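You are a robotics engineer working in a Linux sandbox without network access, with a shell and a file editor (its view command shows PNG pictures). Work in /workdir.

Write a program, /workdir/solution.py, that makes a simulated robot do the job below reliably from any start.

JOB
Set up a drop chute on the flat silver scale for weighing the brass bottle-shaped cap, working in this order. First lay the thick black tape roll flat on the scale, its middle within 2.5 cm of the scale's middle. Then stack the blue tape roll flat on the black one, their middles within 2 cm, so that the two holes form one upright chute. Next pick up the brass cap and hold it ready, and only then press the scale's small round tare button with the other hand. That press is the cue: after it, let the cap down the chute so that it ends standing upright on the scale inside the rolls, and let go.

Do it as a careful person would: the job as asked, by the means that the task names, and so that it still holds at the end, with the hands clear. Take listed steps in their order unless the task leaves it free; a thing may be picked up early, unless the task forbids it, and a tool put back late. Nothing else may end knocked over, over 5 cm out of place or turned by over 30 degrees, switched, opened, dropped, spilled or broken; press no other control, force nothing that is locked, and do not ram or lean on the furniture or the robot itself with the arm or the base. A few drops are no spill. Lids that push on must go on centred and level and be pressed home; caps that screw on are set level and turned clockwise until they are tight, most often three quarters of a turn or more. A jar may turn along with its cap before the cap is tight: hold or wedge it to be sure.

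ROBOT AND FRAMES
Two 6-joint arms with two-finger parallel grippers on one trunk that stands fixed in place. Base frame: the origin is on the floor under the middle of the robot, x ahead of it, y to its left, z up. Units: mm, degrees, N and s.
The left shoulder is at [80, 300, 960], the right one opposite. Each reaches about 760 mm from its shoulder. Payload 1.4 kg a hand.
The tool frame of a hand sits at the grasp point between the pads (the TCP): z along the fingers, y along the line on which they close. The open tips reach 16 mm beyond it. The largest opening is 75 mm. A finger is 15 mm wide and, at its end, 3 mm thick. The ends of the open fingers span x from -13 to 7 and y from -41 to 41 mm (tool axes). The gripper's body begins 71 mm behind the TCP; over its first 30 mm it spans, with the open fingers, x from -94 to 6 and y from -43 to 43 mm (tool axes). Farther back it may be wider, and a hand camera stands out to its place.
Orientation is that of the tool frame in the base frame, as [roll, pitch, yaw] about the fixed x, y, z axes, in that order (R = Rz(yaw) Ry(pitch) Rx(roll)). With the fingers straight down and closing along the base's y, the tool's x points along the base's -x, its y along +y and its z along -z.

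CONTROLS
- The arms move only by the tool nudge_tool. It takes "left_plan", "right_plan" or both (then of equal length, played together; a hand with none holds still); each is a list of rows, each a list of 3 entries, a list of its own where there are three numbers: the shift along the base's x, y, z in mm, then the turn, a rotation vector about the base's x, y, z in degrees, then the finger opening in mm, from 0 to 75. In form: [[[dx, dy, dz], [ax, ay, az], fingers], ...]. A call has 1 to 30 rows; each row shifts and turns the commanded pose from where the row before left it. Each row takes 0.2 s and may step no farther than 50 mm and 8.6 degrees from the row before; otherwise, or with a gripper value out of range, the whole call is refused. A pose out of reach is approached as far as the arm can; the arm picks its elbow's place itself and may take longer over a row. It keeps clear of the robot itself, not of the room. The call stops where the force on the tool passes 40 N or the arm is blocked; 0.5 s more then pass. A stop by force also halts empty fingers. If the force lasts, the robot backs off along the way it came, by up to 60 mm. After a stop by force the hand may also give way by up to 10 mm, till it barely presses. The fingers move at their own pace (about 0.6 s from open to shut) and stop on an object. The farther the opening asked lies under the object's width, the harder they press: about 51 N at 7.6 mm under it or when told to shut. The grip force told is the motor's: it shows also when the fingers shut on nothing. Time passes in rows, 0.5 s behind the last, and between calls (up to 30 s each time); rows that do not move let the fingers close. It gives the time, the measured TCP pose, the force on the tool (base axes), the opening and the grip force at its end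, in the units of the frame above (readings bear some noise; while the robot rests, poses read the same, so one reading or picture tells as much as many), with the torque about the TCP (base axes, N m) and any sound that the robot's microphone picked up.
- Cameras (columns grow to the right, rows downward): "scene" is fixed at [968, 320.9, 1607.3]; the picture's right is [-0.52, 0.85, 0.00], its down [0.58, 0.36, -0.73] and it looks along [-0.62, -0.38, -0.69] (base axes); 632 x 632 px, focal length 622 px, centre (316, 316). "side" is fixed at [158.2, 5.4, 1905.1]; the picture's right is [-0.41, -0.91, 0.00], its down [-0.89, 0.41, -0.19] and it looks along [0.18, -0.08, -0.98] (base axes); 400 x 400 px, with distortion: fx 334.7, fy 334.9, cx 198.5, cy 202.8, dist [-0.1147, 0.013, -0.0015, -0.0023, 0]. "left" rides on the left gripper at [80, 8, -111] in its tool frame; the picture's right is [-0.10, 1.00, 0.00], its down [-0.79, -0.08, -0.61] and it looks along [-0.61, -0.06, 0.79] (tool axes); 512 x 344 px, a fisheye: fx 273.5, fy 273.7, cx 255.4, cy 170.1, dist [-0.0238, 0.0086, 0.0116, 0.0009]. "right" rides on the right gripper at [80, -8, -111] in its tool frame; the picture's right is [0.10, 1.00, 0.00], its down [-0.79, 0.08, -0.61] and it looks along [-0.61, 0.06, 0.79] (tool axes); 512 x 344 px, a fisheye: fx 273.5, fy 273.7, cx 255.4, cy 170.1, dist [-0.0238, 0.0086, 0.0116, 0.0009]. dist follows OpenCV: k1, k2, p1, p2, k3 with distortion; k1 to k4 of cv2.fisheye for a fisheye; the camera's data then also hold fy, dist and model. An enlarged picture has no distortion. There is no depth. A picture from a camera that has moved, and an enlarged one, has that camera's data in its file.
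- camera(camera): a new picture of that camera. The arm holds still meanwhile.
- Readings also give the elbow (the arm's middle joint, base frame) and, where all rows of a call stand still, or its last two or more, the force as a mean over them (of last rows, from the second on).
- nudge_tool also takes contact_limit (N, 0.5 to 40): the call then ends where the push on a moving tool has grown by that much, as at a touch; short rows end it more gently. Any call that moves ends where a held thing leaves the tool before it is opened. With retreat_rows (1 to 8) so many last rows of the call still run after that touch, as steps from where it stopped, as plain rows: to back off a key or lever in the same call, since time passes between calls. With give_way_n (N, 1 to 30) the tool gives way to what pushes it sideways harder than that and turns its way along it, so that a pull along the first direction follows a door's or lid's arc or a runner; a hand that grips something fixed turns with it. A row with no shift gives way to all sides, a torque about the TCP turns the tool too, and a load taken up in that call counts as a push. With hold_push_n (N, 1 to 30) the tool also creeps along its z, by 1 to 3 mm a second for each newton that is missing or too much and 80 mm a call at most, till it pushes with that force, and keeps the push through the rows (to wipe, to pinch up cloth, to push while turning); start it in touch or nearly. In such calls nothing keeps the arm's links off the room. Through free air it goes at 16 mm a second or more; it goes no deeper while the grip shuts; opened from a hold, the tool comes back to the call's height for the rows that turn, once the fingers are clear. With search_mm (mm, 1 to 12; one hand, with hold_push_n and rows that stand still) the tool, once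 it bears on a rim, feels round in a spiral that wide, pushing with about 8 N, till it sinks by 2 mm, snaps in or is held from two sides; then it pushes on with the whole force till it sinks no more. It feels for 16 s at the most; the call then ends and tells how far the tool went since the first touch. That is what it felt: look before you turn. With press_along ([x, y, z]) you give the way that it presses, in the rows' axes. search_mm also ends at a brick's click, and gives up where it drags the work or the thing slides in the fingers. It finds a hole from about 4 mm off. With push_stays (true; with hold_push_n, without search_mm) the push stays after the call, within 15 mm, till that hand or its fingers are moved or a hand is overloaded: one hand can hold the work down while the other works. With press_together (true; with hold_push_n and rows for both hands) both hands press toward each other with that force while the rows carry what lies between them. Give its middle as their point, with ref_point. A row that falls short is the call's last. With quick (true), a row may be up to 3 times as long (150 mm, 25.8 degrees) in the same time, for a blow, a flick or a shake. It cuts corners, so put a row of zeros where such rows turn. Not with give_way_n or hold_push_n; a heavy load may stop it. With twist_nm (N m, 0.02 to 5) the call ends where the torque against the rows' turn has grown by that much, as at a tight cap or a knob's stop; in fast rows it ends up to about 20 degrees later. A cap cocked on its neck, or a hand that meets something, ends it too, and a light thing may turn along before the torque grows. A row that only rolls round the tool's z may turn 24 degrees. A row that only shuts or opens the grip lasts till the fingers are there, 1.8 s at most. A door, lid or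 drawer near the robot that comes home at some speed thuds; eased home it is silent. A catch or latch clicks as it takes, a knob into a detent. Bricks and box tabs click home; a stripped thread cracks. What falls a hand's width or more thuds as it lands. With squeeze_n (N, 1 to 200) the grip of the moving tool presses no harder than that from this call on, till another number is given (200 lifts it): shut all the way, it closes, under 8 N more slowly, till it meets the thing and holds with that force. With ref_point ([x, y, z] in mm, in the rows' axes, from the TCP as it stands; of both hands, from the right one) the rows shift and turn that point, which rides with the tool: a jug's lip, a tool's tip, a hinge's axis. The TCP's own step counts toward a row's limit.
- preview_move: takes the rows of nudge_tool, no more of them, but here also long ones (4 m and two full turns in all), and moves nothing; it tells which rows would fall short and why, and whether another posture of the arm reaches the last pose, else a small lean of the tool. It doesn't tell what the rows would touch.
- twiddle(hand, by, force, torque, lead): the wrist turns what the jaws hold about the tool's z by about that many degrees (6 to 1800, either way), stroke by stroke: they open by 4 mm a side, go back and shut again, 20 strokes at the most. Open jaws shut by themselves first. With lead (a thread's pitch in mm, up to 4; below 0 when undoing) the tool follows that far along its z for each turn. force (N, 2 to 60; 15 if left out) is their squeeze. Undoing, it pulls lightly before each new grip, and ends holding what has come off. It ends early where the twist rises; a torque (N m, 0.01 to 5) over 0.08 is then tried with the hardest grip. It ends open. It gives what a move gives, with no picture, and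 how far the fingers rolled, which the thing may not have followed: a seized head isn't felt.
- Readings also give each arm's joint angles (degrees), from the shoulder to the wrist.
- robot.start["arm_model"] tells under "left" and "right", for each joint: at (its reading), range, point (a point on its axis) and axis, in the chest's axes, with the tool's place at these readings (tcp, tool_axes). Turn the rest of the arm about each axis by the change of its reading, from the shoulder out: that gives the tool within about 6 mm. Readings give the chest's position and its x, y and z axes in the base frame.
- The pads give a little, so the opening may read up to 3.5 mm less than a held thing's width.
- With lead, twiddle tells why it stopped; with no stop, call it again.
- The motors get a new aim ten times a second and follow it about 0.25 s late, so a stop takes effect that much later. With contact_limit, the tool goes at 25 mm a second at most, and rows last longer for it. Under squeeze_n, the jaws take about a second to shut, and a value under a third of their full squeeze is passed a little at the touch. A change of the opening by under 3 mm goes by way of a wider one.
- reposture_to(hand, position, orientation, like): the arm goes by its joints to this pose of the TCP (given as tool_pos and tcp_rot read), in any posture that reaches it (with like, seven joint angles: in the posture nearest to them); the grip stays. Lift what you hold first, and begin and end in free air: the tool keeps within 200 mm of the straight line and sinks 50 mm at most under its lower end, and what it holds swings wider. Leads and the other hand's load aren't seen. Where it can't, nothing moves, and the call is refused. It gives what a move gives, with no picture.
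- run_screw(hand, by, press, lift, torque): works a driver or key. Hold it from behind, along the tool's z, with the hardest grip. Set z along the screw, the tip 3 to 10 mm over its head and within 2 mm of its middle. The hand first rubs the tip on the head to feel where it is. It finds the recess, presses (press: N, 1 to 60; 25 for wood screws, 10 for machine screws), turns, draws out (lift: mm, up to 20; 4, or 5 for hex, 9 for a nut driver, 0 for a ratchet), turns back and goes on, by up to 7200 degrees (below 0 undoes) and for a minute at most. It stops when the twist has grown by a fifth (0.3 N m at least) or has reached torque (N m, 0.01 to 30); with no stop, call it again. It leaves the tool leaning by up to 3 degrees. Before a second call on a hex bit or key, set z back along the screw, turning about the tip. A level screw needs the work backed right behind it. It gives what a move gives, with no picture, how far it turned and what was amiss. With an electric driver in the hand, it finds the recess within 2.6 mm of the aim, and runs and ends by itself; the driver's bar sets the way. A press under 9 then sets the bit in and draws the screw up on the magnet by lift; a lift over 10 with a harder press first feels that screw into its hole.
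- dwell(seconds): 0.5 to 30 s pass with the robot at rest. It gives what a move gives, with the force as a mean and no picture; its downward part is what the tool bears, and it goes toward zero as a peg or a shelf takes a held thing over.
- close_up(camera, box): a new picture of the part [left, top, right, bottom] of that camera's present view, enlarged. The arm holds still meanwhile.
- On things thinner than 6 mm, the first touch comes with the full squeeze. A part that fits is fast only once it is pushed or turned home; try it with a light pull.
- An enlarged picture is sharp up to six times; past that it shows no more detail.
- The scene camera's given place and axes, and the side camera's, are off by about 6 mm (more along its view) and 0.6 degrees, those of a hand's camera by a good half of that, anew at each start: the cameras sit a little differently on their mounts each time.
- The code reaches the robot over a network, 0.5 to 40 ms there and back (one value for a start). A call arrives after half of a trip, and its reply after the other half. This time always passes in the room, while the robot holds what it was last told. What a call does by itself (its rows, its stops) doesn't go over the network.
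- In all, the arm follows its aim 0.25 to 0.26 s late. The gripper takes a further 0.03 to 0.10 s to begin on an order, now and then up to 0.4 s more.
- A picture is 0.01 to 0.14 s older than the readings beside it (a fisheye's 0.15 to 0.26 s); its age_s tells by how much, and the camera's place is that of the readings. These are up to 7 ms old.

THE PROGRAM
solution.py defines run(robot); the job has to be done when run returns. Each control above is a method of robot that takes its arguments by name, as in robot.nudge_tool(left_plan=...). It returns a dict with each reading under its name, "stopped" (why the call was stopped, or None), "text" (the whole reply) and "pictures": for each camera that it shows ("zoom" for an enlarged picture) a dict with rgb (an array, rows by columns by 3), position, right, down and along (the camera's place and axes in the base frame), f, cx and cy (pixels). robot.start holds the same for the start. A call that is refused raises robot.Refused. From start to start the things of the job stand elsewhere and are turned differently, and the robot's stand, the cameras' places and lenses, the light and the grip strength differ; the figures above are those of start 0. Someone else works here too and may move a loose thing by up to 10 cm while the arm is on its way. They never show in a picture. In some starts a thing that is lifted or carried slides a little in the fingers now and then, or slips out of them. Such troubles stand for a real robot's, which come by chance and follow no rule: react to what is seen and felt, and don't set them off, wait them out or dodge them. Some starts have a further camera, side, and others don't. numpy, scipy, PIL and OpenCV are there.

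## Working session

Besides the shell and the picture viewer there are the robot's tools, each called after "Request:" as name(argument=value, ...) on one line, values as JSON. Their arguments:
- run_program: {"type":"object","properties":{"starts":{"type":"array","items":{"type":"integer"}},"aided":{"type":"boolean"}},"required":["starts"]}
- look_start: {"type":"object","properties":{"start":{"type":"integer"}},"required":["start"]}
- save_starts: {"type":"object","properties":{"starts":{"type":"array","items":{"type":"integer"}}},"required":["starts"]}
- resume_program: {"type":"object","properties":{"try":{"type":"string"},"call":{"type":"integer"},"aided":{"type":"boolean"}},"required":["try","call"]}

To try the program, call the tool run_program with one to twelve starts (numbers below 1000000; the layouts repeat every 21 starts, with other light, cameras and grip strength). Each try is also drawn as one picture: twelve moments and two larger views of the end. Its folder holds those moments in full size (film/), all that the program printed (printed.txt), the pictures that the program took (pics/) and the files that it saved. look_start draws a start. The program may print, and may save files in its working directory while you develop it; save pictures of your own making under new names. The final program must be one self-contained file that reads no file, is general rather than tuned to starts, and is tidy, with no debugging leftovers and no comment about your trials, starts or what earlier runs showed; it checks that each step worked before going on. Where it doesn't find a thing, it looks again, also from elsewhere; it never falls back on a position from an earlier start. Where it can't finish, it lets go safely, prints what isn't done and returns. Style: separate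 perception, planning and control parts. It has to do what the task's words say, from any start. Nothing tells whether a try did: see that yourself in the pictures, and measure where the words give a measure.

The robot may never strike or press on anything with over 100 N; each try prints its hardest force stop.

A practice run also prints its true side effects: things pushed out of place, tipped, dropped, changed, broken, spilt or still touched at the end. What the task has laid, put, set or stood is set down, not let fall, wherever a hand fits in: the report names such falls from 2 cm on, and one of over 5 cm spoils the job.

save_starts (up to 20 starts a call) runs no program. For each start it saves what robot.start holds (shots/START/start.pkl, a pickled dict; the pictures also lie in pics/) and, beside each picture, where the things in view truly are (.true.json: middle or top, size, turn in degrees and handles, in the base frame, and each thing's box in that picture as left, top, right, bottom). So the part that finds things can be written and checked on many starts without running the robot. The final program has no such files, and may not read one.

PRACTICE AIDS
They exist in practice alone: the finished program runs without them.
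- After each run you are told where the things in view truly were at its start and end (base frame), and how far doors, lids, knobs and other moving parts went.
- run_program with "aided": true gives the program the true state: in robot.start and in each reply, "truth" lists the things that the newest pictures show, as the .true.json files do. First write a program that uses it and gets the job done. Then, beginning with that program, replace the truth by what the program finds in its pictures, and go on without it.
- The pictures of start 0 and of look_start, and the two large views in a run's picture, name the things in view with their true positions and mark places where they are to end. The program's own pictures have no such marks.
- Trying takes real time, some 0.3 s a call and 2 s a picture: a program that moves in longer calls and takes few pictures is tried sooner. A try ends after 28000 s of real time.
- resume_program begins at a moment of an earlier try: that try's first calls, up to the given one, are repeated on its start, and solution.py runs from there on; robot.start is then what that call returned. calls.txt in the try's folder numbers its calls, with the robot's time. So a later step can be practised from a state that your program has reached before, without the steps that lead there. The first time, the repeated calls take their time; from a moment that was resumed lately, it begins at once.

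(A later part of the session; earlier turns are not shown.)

Request:
run_program(starts=[2,7,18], aided=true)

```text
start 2: the program ran to its end; ended at 303 s after 177 calls; force stops 0; side effects: none; picture: runs/037_start2/film.png
truly, at the start (base frame, mm): duct tape middle [453.0, 164.0, 924.0], turned 94.0 degrees; parts scale middle [518.0, -100.0, 909.0], turned -82.0 degrees; masking tape middle [516.0, -300.0, 912.0], turned -94.0 degrees; brass master cap middle [655.0, 129.0, 939.0], turned -138.0 degrees; parts scale tare button middle [440.0, -166.0, 919.0], slid to -0.0 (shut 0.0, open 2.0); left start button middle [685.0, 255.0, 962.0], slid to -0.0 (shut 0.0, open 4.0); right start button middle [685.0, -255.0, 962.0], slid to -0.0 (shut 0.0, open 4.0); count button middle [290.0, 690.0, 984.0], slid to -0.0 (shut 0.0, open 4.0); ring lift switch middle [410.0, 690.0, 987.0], turned to 0.0 degrees (shut 0.0, open 60.0); pocket tray middle [718.0, -460.0, 915.0], turned -93.0 degrees
truly, at the end (base frame, mm): duct tape middle [515.0, -98.0, 942.0], turned 68.0 degrees; parts scale middle [518.0, -100.0, 909.0], turned -82.0 degrees; masking tape middle [507.0, -98.0, 978.0], turned -83.0 degrees; brass master cap middle [499.0, -88.0, 957.0], turned -163.0 degrees; parts scale tare button middle [440.0, -166.0, 919.0], slid to -0.0 (shut 0.0, open 2.0); count button middle [290.0, 690.0, 984.0], slid to -0.0 (shut 0.0, open 4.0); ring lift switch middle [410.0, 690.0, 987.0], turned to 0.0 degrees (shut 0.0, open 60.0); gauge plunger middle [445.0, -740.0, 1152.0], slid to -0.0 (shut 0.0, open 32.0); park button middle [290.0, 760.0, 984.0], slid to -0.0 (shut 0.0, open 4.0); left start button middle [685.0, 255.0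, 962.0], slid to -0.0 (shut 0.0, open 4.0); right start button middle [685.0, -255.0, 962.0], slid to -0.0 (shut 0.0, open 4.0)
truly, parts that move: parts scale tare button slides from 0 (shut) to 2 (open) mm: -0 at the start, -0 to 2 on the way, -0 at the end; left start button slides from 0 (shut) to 4 (open) mm: -0 at the start, -0 to -0 on the way, -0 at the end; right start button slides from 0 (shut) to 4 (open) mm: -0 at the start, -0 to -0 on the way, -0 at the end; count button slides from 0 (shut) to 4 (open) mm: -0 at the start, -0 to -0 on the way, -0 at the end; ring lift switch turns from 0 (shut) to 60 (open) degrees: 0 at the start, 0 to 0 on the way, 0 at the end; park button slides from 0 (shut) to 4 (open) mm: -0 at the start, -0 to -0 on the way, -0 at the end; gauge plunger slides from 0 (shut) to 32 (open) mm: -0 at the start, -0 to -0 on the way, -0 at the end
Done: the cap stands upright in the chute on the tared scale.
calls 177 real 357

start 7: the program ran to its end; ended at 3067 s after 789 calls; force stops 0; side effects: cap master tipped; duct tape doesn't lie flat; picture: runs/037_start7/film.png
truly, at the start (base frame, mm): duct tape middle [558.0, 269.0, 924.0], turned -2.0 degrees; parts scale middle [580.0, 63.0, 909.0], turned 173.0 degrees; masking tape middle [560.0, -219.0, 912.0], turned -171.0 degrees; brass master cap middle [709.0, 326.0, 939.0], turned 32.0 degrees; parts scale tare button middle [536.0, 155.0, 919.0], slid to -0.0 (shut 0.0, open 2.0); left start button middle [785.0, 255.0, 962.0], slid to -0.0 (shut 0.0, open 4.0); right start button middle [785.0, -255.0, 962.0], slid to -0.0 (shut 0.0, open 4.0); count button middle [390.0, 690.0, 984.0], slid to -0.0 (shut 0.0, open 4.0); ring lift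 switch middle [510.0, 690.0, 987.0], turned to 0.0 degrees (shut 0.0, open 60.0); pocket tray middle [818.0, -460.0, 915.0], turned -93.0 degrees
truly, at the end (base frame, mm): duct tape middle [616.0, 169.0, 951.0], turned 39.0 degrees; parts scale middle [580.0, 63.0, 909.0], turned 173.0 degrees; masking tape middle [540.0, 268.0, 912.0], turned -95.0 degrees; brass master cap middle [611.0, 158.0, 936.0], turned 13.0 degrees; parts scale tare button middle [536.0, 155.0, 919.0], slid to -0.0 (shut 0.0, open 2.0); count button middle [390.0, 690.0, 984.0], slid to -0.0 (shut 0.0, open 4.0); ring lift switch middle [510.0, 690.0, 987.0], turned to 0.0 degrees (shut 0.0, open 60.0); park button middle [390.0, 760.0, 984.0], slid to -0.0 (shut 0.0, open 4.0)
truly, parts that move: parts scale tare button slides from 0 (shut) to 2 (open) mm: -0 at the start, -0 to 2 on the way, -0 at the end; left start button slides from 0 (shut) to 4 (open) mm: -0 at the start, -0 to -0 on the way, -0 at the end; right start button slides from 0 (shut) to 4 (open) mm: -0 at the start, -0 to -0 on the way, -0 at the end; count button slides from 0 (shut) to 4 (open) mm: -0 at the start, -0 to -0 on the way, -0 at the end; ring lift switch turns from 0 (shut) to 60 (open) degrees: 0 at the start, 0 to 0 on the way, 0 at the end; park button slides from 0 (shut) to 4 (open) mm: -0 at the start, -0 to -0 on the way, -0 at the end
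Setback: the brass cap has slipped out of the fingers.
Setback: the brass cap is not to be seen.
Setback: the left hand is held up on its way down.
Setback: the brass cap is not to be seen.
The place of the brass cap is not known.
Not done: laying the black roll on the scale; stacking the blue roll on the black one; taring the scale and letting the cap down the chute.
calls 789 real 4735

start 18: the program ran to its end; ended at 372 s after 220 calls; force stops 0; side effects: none; picture: runs/037_start18/film.png
truly, at the start (base frame, mm): duct tape middle [555.0, 302.0, 924.0], turned 126.0 degrees; parts scale middle [574.0, 51.0, 909.0], turned -29.0 degrees; masking tape middle [471.0, -310.0, 912.0], turned -159.0 degrees; brass master cap middle [769.0, 211.0, 939.0], turned 18.0 degrees; parts scale tare button middle [580.0, -51.0, 919.0], slid to -0.0 (shut 0.0, open 2.0); right start button middle [685.0, -255.0, 962.0], slid to -0.0 (shut 0.0, open 4.0); left start button middle [685.0, 255.0, 962.0], slid to -0.0 (shut 0.0, open 4.0); count button middle [290.0, 690.0, 984.0], slid to -0.0 (shut 0.0, open 4.0); ring lift switch middle [410.0, 690.0, 987.0], turned to 0.0 degrees (shut 0.0, open 60.0); pocket tray middle [718.0, -460.0, 915.0], turned -93.0 degrees
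truly, at the end (base frame, mm): duct tape middle [570.0, 53.0, 942.0], turned 97.0 degrees; parts scale middle [574.0, 51.0, 909.0], turned -29.0 degrees; masking tape middle [564.0, 49.0, 978.0], turned -124.0 degrees; brass master cap middle [556.0, 55.0, 957.0], turned 32.0 degrees; parts scale tare button middle [580.0, -51.0, 919.0], slid to -0.0 (shut 0.0, open 2.0); count button middle [290.0, 690.0, 984.0], slid to -0.0 (shut 0.0, open 4.0); ring lift switch middle [410.0, 690.0, 987.0], turned to 0.0 degrees (shut 0.0, open 60.0); gauge plunger middle [445.0, -740.0, 1152.0], slid to -0.0 (shut 0.0, open 32.0); left start button middle [685.0, 255.0, 962.0], slid to -0.0 (shut 0.0, open 4.0); right start button middle [685.0, -255.0, 962.0], slid to -0.0 (shut 0.0, open 4.0)
truly, parts that move: parts scale tare button slides from 0 (shut) to 2 (open) mm: -0 at the start, -0 to 2 on the way, -0 at the end; right start button slides from 0 (shut) to 4 (open) mm: -0 at the start, -0 to -0 on the way, -0 at the end; left start button slides from 0 (shut) to 4 (open) mm: -0 at the start, -0 to -0 on the way, -0 at the end; count button slides from 0 (shut) to 4 (open) mm: -0 at the start, -0 to -0 on the way, -0 at the end; ring lift switch turns from 0 (shut) to 60 (open) degrees: 0 at the start, 0 to 0 on the way, 0 at the end; gauge plunger slides from 0 (shut) to 32 (open) mm: -0 at the start, -0 to -0 on the way, -0 at the end
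Setback: the black roll is not to be seen.
Done: the cap stands upright in the chute on the tared scale.
calls 220 real 427
```

```bash
cd /workdir; grep -E "==|!!" runs/037_start7/log.txt | cut -c1-130 | uniq | head -60; echo; for s in 2 18; do echo start $s; grep -E "!!" runs/037_start$s/log.txt | cut -c1-130; done
```

```text
  0 == first_look
 16 == survey
 17 == take_hold left black roll
 40 == set_down left scale
 50 !! descend HeldUp('the left hand is held up on its way down')
 57 == survey
 58 == take_hold right blue roll
 81 == set_down right black roll
 91 == find_again black roll
 97 !! descend HeldUp('the right hand is held up on its way down')
104 == survey
105 == take_hold left brass cap
124 == press_tare left right
125 == hold_ready left right
126 !! hold_ready left right Mishap('the brass cap has slipped out of the fingers')
126 !! press_tare left right Mishap('the brass cap has slipped out of the fingers')
126 == clear_hands
130 == survey
136 == find_again brass cap
138 == stand_cap_up
138 == take_hold left brass cap
160 == put_aside left
160 == set_down left
178 == clear_hands
178 == survey
179 == take_hold left brass cap
200 == press_tare left right
201 == hold_ready left right
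218 == set_down left blue roll
230 !! descend HeldUp('the left hand is held up on its way down')
237 == clear_hands
238 == survey
239 == shift blue roll
239 == take_hold left blue roll
259 == set_down left
269 == find_again black roll
277 == find_again brass cap
304 !! descend HeldUp('the left hand is held up on its way down')
317 == find_again brass cap
322 == clear_hands
322 == survey
327 == find_again brass cap
337 == find_again brass cap
352 == find_again brass cap
365 == find_again brass cap
377 == find_again brass cap
391 == find_again brass cap
406 == find_again brass cap
421 == find_again brass cap
434 == find_again brass cap
443 == stand_cap_up
443 == take_hold left brass cap
454 == find_again brass cap
458 !! take_hold left brass cap Setback('the brass cap is not to be seen')
458 !! stand_cap_up Setback('the brass cap is not to be seen')
458 == clear_hands
460 == survey
466 == find_again brass cap
489 == find_again brass cap
510 == find_again brass cap

start 2
 47 !! descend HeldUp('the left hand is held up on its way down')
 95 !! descend HeldUp('the right hand is held up on its way down')
169 !! descend HeldUp('the left hand is held up on its way down')
start 18
 47 !! descend HeldUp('the left hand is held up on its way down')
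 87 !! set_down right black roll Setback('the black roll is not to be seen')
108 !! descend HeldUp('the right hand is held up on its way down')
148 !! descend HeldUp('the right hand is held up on its way down')
210 !! descend HeldUp('the left hand is held up on its way down')
```

View /workdir/runs/037_start7/film.png

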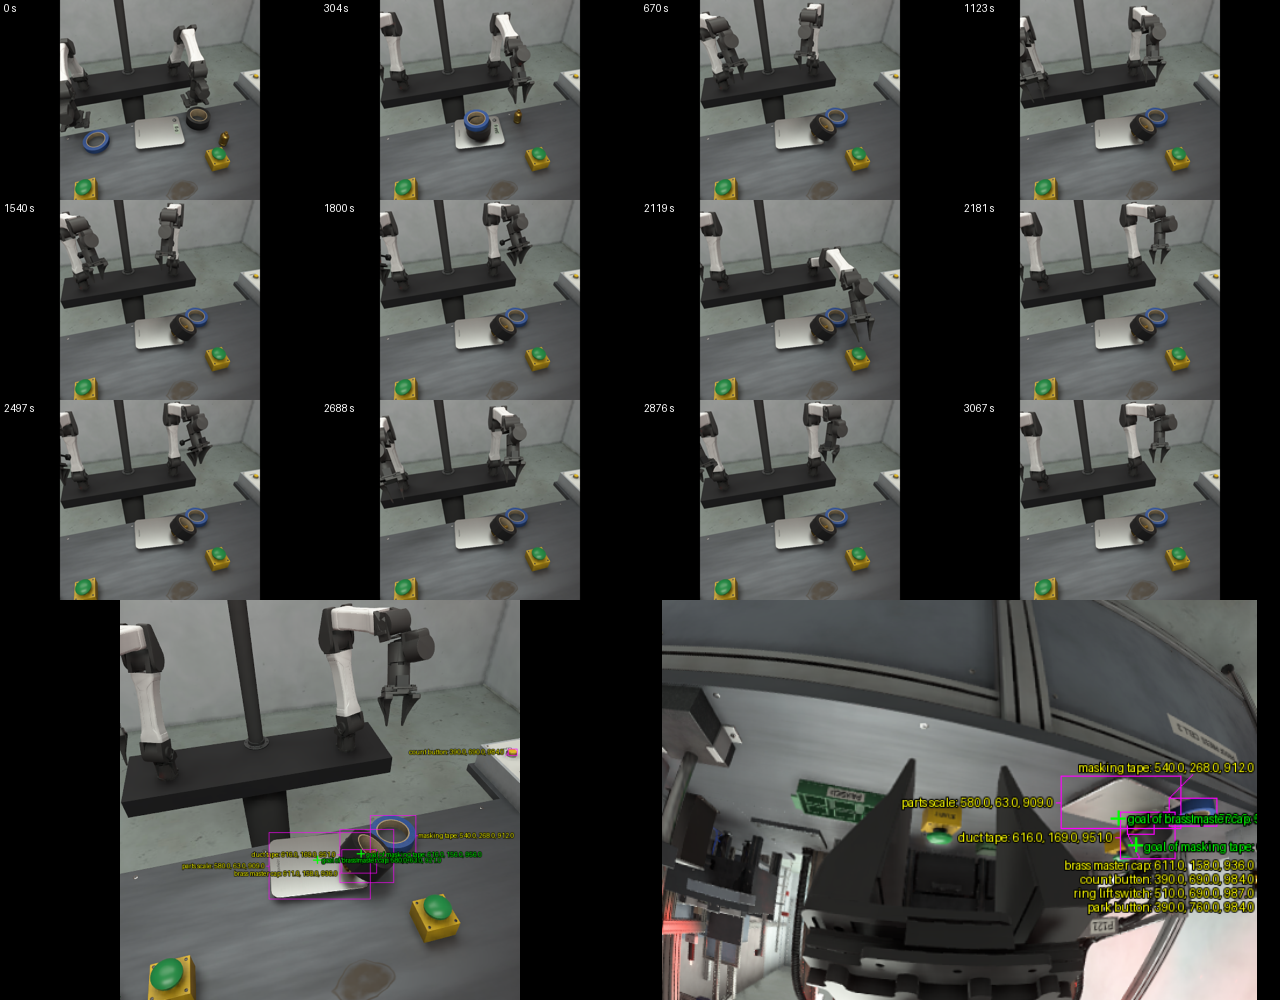

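```bash
cd /workdir && awk '$1>=218 && $1<=270' runs/037_start7/log.txt | grep -v -- "-- pick\|-- descend" | sed 's/b0:[0-9.]* //; s/b1:[0-9.]* //' | cut -c1-175; echo; awk '$1>=162 && $1<=177' runs/037_start2/log.txt | grep -v -- "-- pick\|-- descend" | sed 's/b0:[0-9.]* //; s/b1:[0-9.]* //' | cut -c1-175
```

```text
218 t365 r 30 cmd [-240.2 -514.6 87.9] lag [-3.2 -0.2 -8.6] F [-2 -0 -4] w 0.0 0.0  
218 == set_down left blue roll
218 -- place left [0.4 -32.5 0.0] 0.1s
219 t371 l 26 cmd [-55.7 -253.8 51.8] lag [4.8 5.1 -8.2] F [7 -2 2] w 0.0 13.7  
220 LOOK scene   blu:1.00 sca:0.86 bra:-e[2 1 23]lean1/2 
222 LOOK left   blu:1.00 bra:-e[1 1 22]lean2/2 corr [-1.2 -0.1 -1.5 0.2 0.2 0.1]
223 t374 l 7 cmd [-3.7 -5.4 0.1] lag [-0.2 1.0 -2.9] F [7 -1 1] w 0.0 13.7  
224 t377 l 10 cmd [0.4 -1.2 -38.3] lag [-1.2 -0.8 1.5] F [7 -2 1] w 0.0 13.7  
225 t379 l 7 cmd [1.3 0.7 -20.0] lag [-1.0 -0.2 -0.6] F [6 -2 -0] w 0.0 13.7  
226 t381 l 6 cmd [1.1 0.2 -9.8] lag [0.1 -0.7 7.3] F [2 0 -1] w 0.0 13.7  
227 t382 l 6 cmd [-0.1 0.7 -8.6] lag [1.6 -0.7 8.2] F [4 -2 1] w 0.0 13.7  
228 t384 l 6 cmd [-1.7 0.7 -8.4] lag [2.3 -0.6 8.0] F [-2 1 -1] w 0.0 13.7  
229 t386 l 6 cmd [-2.2 0.5 -8.2] lag [1.9 -1.2 7.7] F [-5 2 -0] w 0.0 13.7  
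230 t388 l 9 cmd [-0.3 0.1 32.1] lag [-6.4 2.5 -18.4] F [-7 3 -5] w 0.0 13.7  
230 !! descend HeldUp('the left hand is held up on its way down')
231 t389 l 3 cmd [-2.6 1.3 -6.8] lag [2.6 -1.1 6.5] F [-0 1 -1] w 0.0 13.7  
232 t391 l 3 cmd [0.0 0.0 0.0] lag [0.0 -0.1 0.1] F [-3 1 -2] w 40.0 39.8  
233 t393 l 10 cmd [-0.5 0.2 50.0] lag [2.7 -0.3 9.0] F [-6 3 -3] w 40.0 39.8  
234 LOOK scene   blu:1.00 sca:0.81 bra:0.77 
236 LOOK left   blu:1.00 bra:0.70 corr [-0.2 -0.4 0.7 0.0 -0.1 -0.1]
237 t399 l 19 cmd [-264.2 299.0 0.2] lag [2.2 -1.2 -4.0] F [3 0 1] w 40.0 39.8  
237 == clear_hands
238 t401 r 3 cmd [0.0 0.0 0.0] lag [0.0 -0.1 0.1] F [-0 0 0] w 40.0 40.0  
238 == survey
239 LOOK scene   blu:1.00 sca:0.76 bra:0.80 
239 == shift blue roll
239 == take_hold left blue roll
240 t406 l 3 cmd [0.0 0.0 0.0] lag [-0.1 0.0 -0.2] F [1 0 2] w 46.0 45.6  
241 t411 l 20 cmd [293.8 -264.6 -27.0] lag [-0.7 1.0 3.0] F [-8 3 -4] w 46.0 45.6  
242 LOOK scene   blu:1.00 sca:0.89 bra:0.79 
244 LOOK left   blu:0.98 bra:0.71 corr [0.2 0.4 0.2 0.1 -0.0 0.0]
245 t414 l 8 cmd [0.5 -1.3 -19.7] lag [0.3 -0.8 -6.4] F [4 -1 2] w 46.0 45.6  
246 t417 l 8 cmd [-0.2 0.7 -6.6] lag [-0.6 -0.1 -3.9] F [7 -2 3] w 46.0 45.6  
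247 LOOK scene   blu:1.00 sca:0.88 bra:0.78 
249 LOOK left   blu:0.98 sca:0.95 bra:0.81 corr [0.3 -0.3 -1.0 0.0 0.1 0.0]
250 t420 l 8 cmd [0.5 0.3 -15.9] lag [0.5 -0.3 0.3] F [5 -2 2] w 46.0 45.6  
251 t422 l 6 cmd [-0.5 0.3 -8.1] lag [0.2 -0.1 -1.2] F [8 -2 2] w 46.0 45.6  
253 LOOK left   blu:0.83 sca:0.88 bra:0.73 corr [-0.1 -0.4 -0.2 0.0 0.0 0.0]
254 t425 l 3 cmd [0.0 0.0 0.0] lag [-0.5 -0.1 -0.1] F [5 -2 1] w 0.0 18.9 {'squeeze_n': 200} 
255 t427 l 9 cmd [-0.3 0.1 35.0] lag [-3.6 1.4 6.4] F [-7 3 -4] w 0.0 18.9  
256 LOOK scene   blu:0.99e[-1 0 -2]lean0/1 sca:0.90 bla:0.00e[-13 -2 -1]lean0/0 bra:0.00 
258 LOOK left   blu:0.98e[1 -0 -1]lean1/1 bla:0.94>[14 2 -0] bra:0.68 corr [-0.3 0.1 0.4 0.2 -0.1 0.1]
259 t431 l 8 cmd [-0.2 0.1 20.0] lag [0.8 0.0 -1.0] F [-8 2 -5] w 0.0 18.9  
259 == set_down left
259 -- place left [3.3 10.3 18.0] 0.1s
260 t435 l 17 cmd [-36.7 216.8 -99.7] lag [20.8 -9.7 22.5] F [5 -2 6] w 0.0 18.9  
261 LOOK scene   blu:-e[4 7 23]lean13/13 sca:0.00 bla:0.00e[-25 -108 -9]lean0/31 bra:0.00e[-41 -108 13]lean0/78 
263 LOOK left   blu:-e[4 7 22]lean13/13 sca:0.00 corr [0.0 0.0 0.0 0.0 0.0 0.0]
265 LOOK scene zoom  blu:-e[4 7 22]lean13/13 sca:0.00 bla:0.00e[-25 -109 -9]lean0/31 bra:0.00e[-41 -108 13]lean0/78 
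265 LOOK side zoom  blu:-e[4 7 22]lean13/13 sca:0.58 bla:0.00e[-25 -109 -9]lean0/31 bra:0.00e[-41 -108 13]lean0/78 
269 == find_again black roll
270 -- find  black roll True 33.7s

162 t280 l 5 cmd [0.6 -0.8 -4.6] lag [1.4 -1.1 4.4] F [-6 5 -2] w 0.0 14.0  
164 LOOK left   blu:1.00 bra:-e[-0 3 14]lean6/6 sca:0.89 corr [-1.2 -1.0 -1.6 0.2 0.1 -0.2]
165 t283 l 6 cmd [-0.1 2.0 -7.9] lag [4.8 -5.3 7.1] F [2 -3 4] w 0.0 14.0  
166 t285 l 6 cmd [-4.8 5.3 -7.5] lag [4.8 -4.8 7.1] F [0 -0 2] w 0.0 14.0  
167 t286 l 6 cmd [-4.8 4.8 -7.3] lag [4.0 -4.1 7.5] F [2 -1 3] w 0.0 14.0  
168 t288 l 6 cmd [-4.0 4.1 -7.4] lag [2.9 -3.2 6.6] F [1 -0 2] w 0.0 14.0  
169 t291 l 9 cmd [-0.1 0.1 28.3] lag [-11.6 11.0 -26.2] F [-4 3 -2] w 0.0 13.9  
169 !! descend HeldUp('the left hand is held up on its way down')
170 t292 l 3 cmd [-2.0 1.8 -7.1] lag [2.0 -2.0 6.8] F [-0 0 1] w 0.0 13.9  
171 t293 l 3 cmd [0.0 0.0 0.0] lag [-1.9 1.8 -2.3] F [-1 -0 1] w 40.0 39.8  
172 t296 l 12 cmd [0.0 -0.0 50.2] lag [-3.4 3.9 -5.7] F [-6 4 -2] w 40.0 39.8  
173 LOOK scene   blu:0.99 bra:0.79 sca:0.97 
175 LOOK left   blu:0.99 bra:0.65 sca:0.97 corr [-0.1 -1.3 0.2 0.0 -0.1 -0.0]
176 t303 l 23 cmd [-207.5 443.4 37.1] lag [4.0 0.9 -4.6] F [3 0 3] w 40.0 39.8  
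176 == survey
177 LOOK scene   blu:1.00 bra:0.82 sca:0.95 
```

```bash
cd /workdir && ls && wc -l src/*.py && grep -n "MOST_SHORTFALL\|HeldUp\|MOST_SLIDE" src/*.py
```

```text
__pycache__
dev
keep
pics
runs
shots
solution.py
src
start0
  442 src/a_geometry.py
  274 src/b_perception.py
  316 src/c_world.py
  253 src/d_planning.py
  206 src/e_control.py
  453 src/f_job.py
 1944 total
src/d_planning.py:13:class HeldUp(Setback):
src/e_control.py:12:    MOST_SHORTFALL = 26.0       # mm that friction alone can keep the hand from its aim
src/e_control.py:74:            if shortfall > self.MOST_SHORTFALL:
src/e_control.py:76:                raise HeldUp(f"the {self.side} hand is held up on its way down")
src/f_job.py:10:    MOST_SLIDE = 40.0       # mm by which a thing can come to hang lower and still be held
src/f_job.py:215:        except HeldUp:
src/f_job.py:217:            if gap > self.MOST_SLIDE:
src/f_job.py:252:        with contextlib.suppress(HeldUp):
```

```bash
cd /workdir && cat src/e_control.py
```

```text
# =============================================================================
# Control
# =============================================================================

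STILL = np.zeros(6)
LIGHT_SQUEEZE, FULL_SQUEEZE = 6, 200


class Arm:
    """Moves one hand to true poses, and passes every reading on to the world."""
    MM_PER_DEGREE = 5.0
    MOST_SHORTFALL = 26.0       # mm that friction alone can keep the hand from its aim

    def __init__(self, robot, world, side):
        self.robot, self.world, self.side = robot, world, side
        self.planner = Planner(world, side)
        self.opening, self.sounds = 75.0, ""

    @property
    def tool(self):
        return self.world.tool(self.side)

    def send(self, steps, **limits):
        """Run steps of six numbers each; a stop or a lost load is a setback."""
        rows = [[step[:3], step[3:], self.opening] for step in np.array(steps).tolist()]
        for first in range(0, len(rows), 30):
            reply = self.robot.nudge_tool(**{f"{self.side}_plan": rows[first:first + 30]}, **limits)
            self.world.note(reply)
            self.sounds += str(reply.get("heard") or "")
            for side in SIDES:
                load = self.world.load(side)
                if load and self.world.opening(side) < GRIPS[load].widths[0] - 4:
                    self.world.forget(load)
                    raise Mishap(f"the {load.name} has slipped out of the fingers")
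            if reply["stopped"]:
                print(f"The robot reports: {reply['stopped']}.")
                raise Setback(f"a move of the {self.side} hand was stopped")

    def follow(self, path, stride):
        """Go along a path of true poses, easing into and out of it, and come to rest."""
        q = self.world.postures_for(self.side, path)[0]
        poses = [Pose(*pose) for pose in zip(*self.planner.chain.forward(q)[:2])]
        legs = np.array([a.offset_to(b) for a, b in zip(poses, poses[1:])])
        turns = np.maximum(np.linalg.norm(legs[:, 3:], axis=1), np.abs(np.diff(q, axis=0)).max(1))
        ends = np.cumsum(np.maximum(np.linalg.norm(legs[:, :3], axis=1), self.MM_PER_DEGREE * turns) + 1e-6)
        for count in itertools.count(1):
            paces = np.minimum(np.minimum(np.arange(1, count + 1), np.arange(count, 0, -1)), 4) * stride / 4
            if paces.sum() >= ends[-1]:
                break
        stops = [poses[0]]
        for mark in np.interp(np.cumsum(paces) * ends[-1] / paces.sum(), np.r_[0, ends], np.arange(len(poses))):
            k = min(int(mark), len(legs) - 1)
            stops.append(poses[k].moved(*((mark - k) * legs[k]).reshape(2, 3)))
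        self.send([a.offset_to(b) for a, b in zip(stops, stops[1:])] + [STILL] * 3)

    def move(self, goal, stride=16.0):
        """Go a short, direct way."""
        self.follow(self.planner.swing(self.tool, goal), stride)

    def descend(self, goal, tolerance, up=UP):
        """Come down a line to a pose by halves, and never back up: a reversal makes the soft joints jump.

        Where the hand keeps falling short, it stops pressing and the descent is given up.
        """
        shortfall = 0.0
        for _ in range(9):
            miss = self.tool.offset_to(goal)
            height = -miss[:3] @ up
            if max(np.linalg.norm(miss[:3] + height * up), height, np.linalg.norm(miss[3:])) < tolerance:
                return
            aim = goal.moved(min(height, max(height / 2 - 3, 0)) * up)
            self.move(aim)
            shortfall += (self.tool.p - aim.p) @ up
            if shortfall > self.MOST_SHORTFALL:
                self.move(self.tool.moved(shortfall * up))
                raise HeldUp(f"the {self.side} hand is held up on its way down")

    def travel(self, goal):
        """Go to a pose by a free way."""
        path = self.planner.route(goal)
        if path is None:
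            raise Setback(f"there is no free way for the {self.side} hand")
        self.follow(path, 24 if self.world.load(self.side) else 33)
        self.rise(goal.p[2])

    def rise(self, height):
        """Go straight up, as far as the arm reaches."""
        for _ in range(2):
            path = self.planner.swing(self.tool, Pose([*self.tool.p[:2], height], self.tool.R))
            q, reached = self.world.postures_for(self.side, path)
            slack = self.planner.chain.slack(q)
            count = np.cumprod(reached & (slack > min(slack[0], 2) - 1)).sum()
            if count > 1 and self.tool.p[2] < height - 9:
                self.follow(path[:count], 20)

    def push_down(self, point, newtons):
        """Press a point of the hand or its load straight down; give the share of the way that it went."""
        step = newtons * self.planner.chain.yielding(self.world.posture(self.side), point)
        before = self.tool.p[2]
        count = int(np.linalg.norm(step[:3]) / 8) + 1
        self.send([step / count] * count + [STILL] * 2)
        return (self.tool.p[2] - before) / step[2]

    def set_fingers(self, opening, **limits):
        if opening != self.opening or limits:
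            self.opening = float(opening)
            self.send([STILL] * 3, **limits)

    def shut(self, squeeze):
        """Shut the fingers and give their opening.  A stop, as by a thing that shifts, doesn't mean they are empty."""
        for _ in range(3):
            with contextlib.suppress(Setback):
                self.set_fingers(0, squeeze_n=squeeze)
                break
        return self.world.opening(self.side)


class Eyes:
    """Takes pictures, and finds the things in them."""

    def __init__(self, robot, world):
        self.robot, self.world = robot, world
        self.fixed = [camera for camera in FIXED_CAMERAS if camera in robot.start["pictures"]]
        self.lenses = {camera: View(robot.start["pictures"][camera]) for camera in self.fixed}

    def picture(self, camera):
        """A new picture; for a hand's, the arms must have stopped creeping."""
        for _ in range(4 if camera in SIDES else 0):
            if self.world.note(self.robot.dwell(seconds=0.5)) < 2.0:
                break
        return self.robot.camera(camera=camera)["pictures"][camera]

    def pictures(self, *hands):
        return {camera: self.picture(camera) for camera in (*self.fixed, *hands)}

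    def close_up(self, camera, view, point, radius):
        """An enlarged picture of what lies within radius of a point of a view."""
        half = np.clip(radius * view.pixels_per_mm(point), view.size.max() / 12, view.size.min() / 2)
        middle = np.clip(view.project(point), half, view.size - half)
        box = np.r_[np.ceil(middle - half), np.floor(middle + half)]
        return self.robot.close_up(camera=camera, box=[int(side) for side in box])["pictures"]["zoom"]

    def look(self, camera):
        observe = self.world.observe_at_hand if camera in SIDES else self.world.observe
        return observe(camera, self.picture(camera))

    def close_ups(self, thing):
        """An enlarged picture of a thing's place from each fixed camera."""
        return {camera: self.close_up(camera, lens.at(self.world.camera(camera, lens.told)),
                                      thing.middle, thing.shape.size + 40) for camera, lens in self.lenses.items()}

    def sees_closely(self, shape):
        pictures = self.close_ups(self.world.thing(shape))
        return any([self.world.observe(camera, picture).get(shape) for camera, picture in pictures.items()])

    def stances(self, shape, fallen):
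        """How a thing may rest, as far as its outline tells: as it should, and as after a fall."""
        turns = {Scale: range(0, 180, 6), StartButton: range(0, 90, 15)}.get(type(shape), [0])
        levels = [BENCH_Z] + [thing.top[2] for thing in self.world.things()
                              if thing.shape is BLACK_ROLL and shape is BLUE_ROLL]
        yield [Thing(shape, Pose(level * UP, turn(angle * UP))) for angle in turns for level in levels]
        if fallen and shape is CAP:
            yield [Thing(CAP, Pose((BENCH_Z + CAP.radius) * UP - 39 * heading(angle), turn(90 * heading(angle + 90))))
                   for angle in np.arange(0.0, 360, 15)]
        elif fallen and isinstance(shape, Roll):
            for lean, step in [(15, 45), (30, 45), (45, 30), (60, 20)]:
                level = BENCH_Z + shape.radius * np.sin(np.radians(lean))
                yield [Thing(shape, Pose(level * UP, turn(lean * heading(angle))))
                       for angle in np.arange(0.0, 360, step)]

    def find(self, shape, pictures, fallen=False, near=None):
        """Search pictures for a thing, and check the place on which they agree best in an enlarged one."""
        views = {camera: self.world.view(camera, picture) for camera, picture in pictures.items()}
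        others = self.world.things()
        for camera, view in views.items():
            likely = [self.world.rested(thing, view.pose.p) for stances in self.stances(shape, fallen)
                      for thing in search(view, stances, others, near)]
            ratings = {thing: agreement(views.values(), thing, others) for thing in likely}
            likely = sorted((thing for thing in likely if ratings[thing] > 0), key=ratings.get, reverse=True)
            while likely:
                here = [thing for thing in likely if np.linalg.norm(thing.middle - likely[0].middle) < 30]
                likely = [thing for thing in likely if thing not in here]
                zoom = self.world.view(camera, self.close_up(camera, view, here[0].middle, shape.size + 30))
                totals = {thing: ratings[thing] + 2 * agreement([zoom], thing, others) for thing in here}
                best = max(here, key=totals.get)
                if totals[best] > 0.5:
                    propped = shape in GRIPS and any(other.distance(best.hull).min() < 5 for other in others)
                    self.world.put(best, spread(12, 5, 5, 5) if best.pose.lean or propped else spread(12, 0.3, 0.1, 4))
                    self.world.sight(camera, zoom, shape)
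                    return True
        return False

    def find_cap_in(self, roll, pictures):
        """Too little shows of a cap inside a roll for a search: try each way in which it can rest there."""
        views = {camera: self.world.view(camera, picture)
                 for camera, picture in {**pictures, **self.close_ups(roll)}.items()}
        caps = [Thing(CAP, Pose(roll.pose.p + way * heading(angle) + CAP.radius * np.sin(np.radians(lean)) * UP,
                                turn(lean * heading(angle + 90))))
                for lean, way, step in [(0, 0, 360), (0, 13, 60), (44, -22, 20), (56, -24, 20)]
                for angle in np.arange(0.0, 360, step)]
        ratings = {cap: agreement(views.values(), cap, self.world.things()) for cap in caps}
        best = max(caps, key=ratings.get)
        if ratings[best] > 0.2:
            self.world.put(best, spread(5, 2, 6, 6) if best.pose.lean else spread(6, 0.3, 0.1, 0.1))
            for camera, view in views.items():
                self.world.sight(camera, view, CAP)
```

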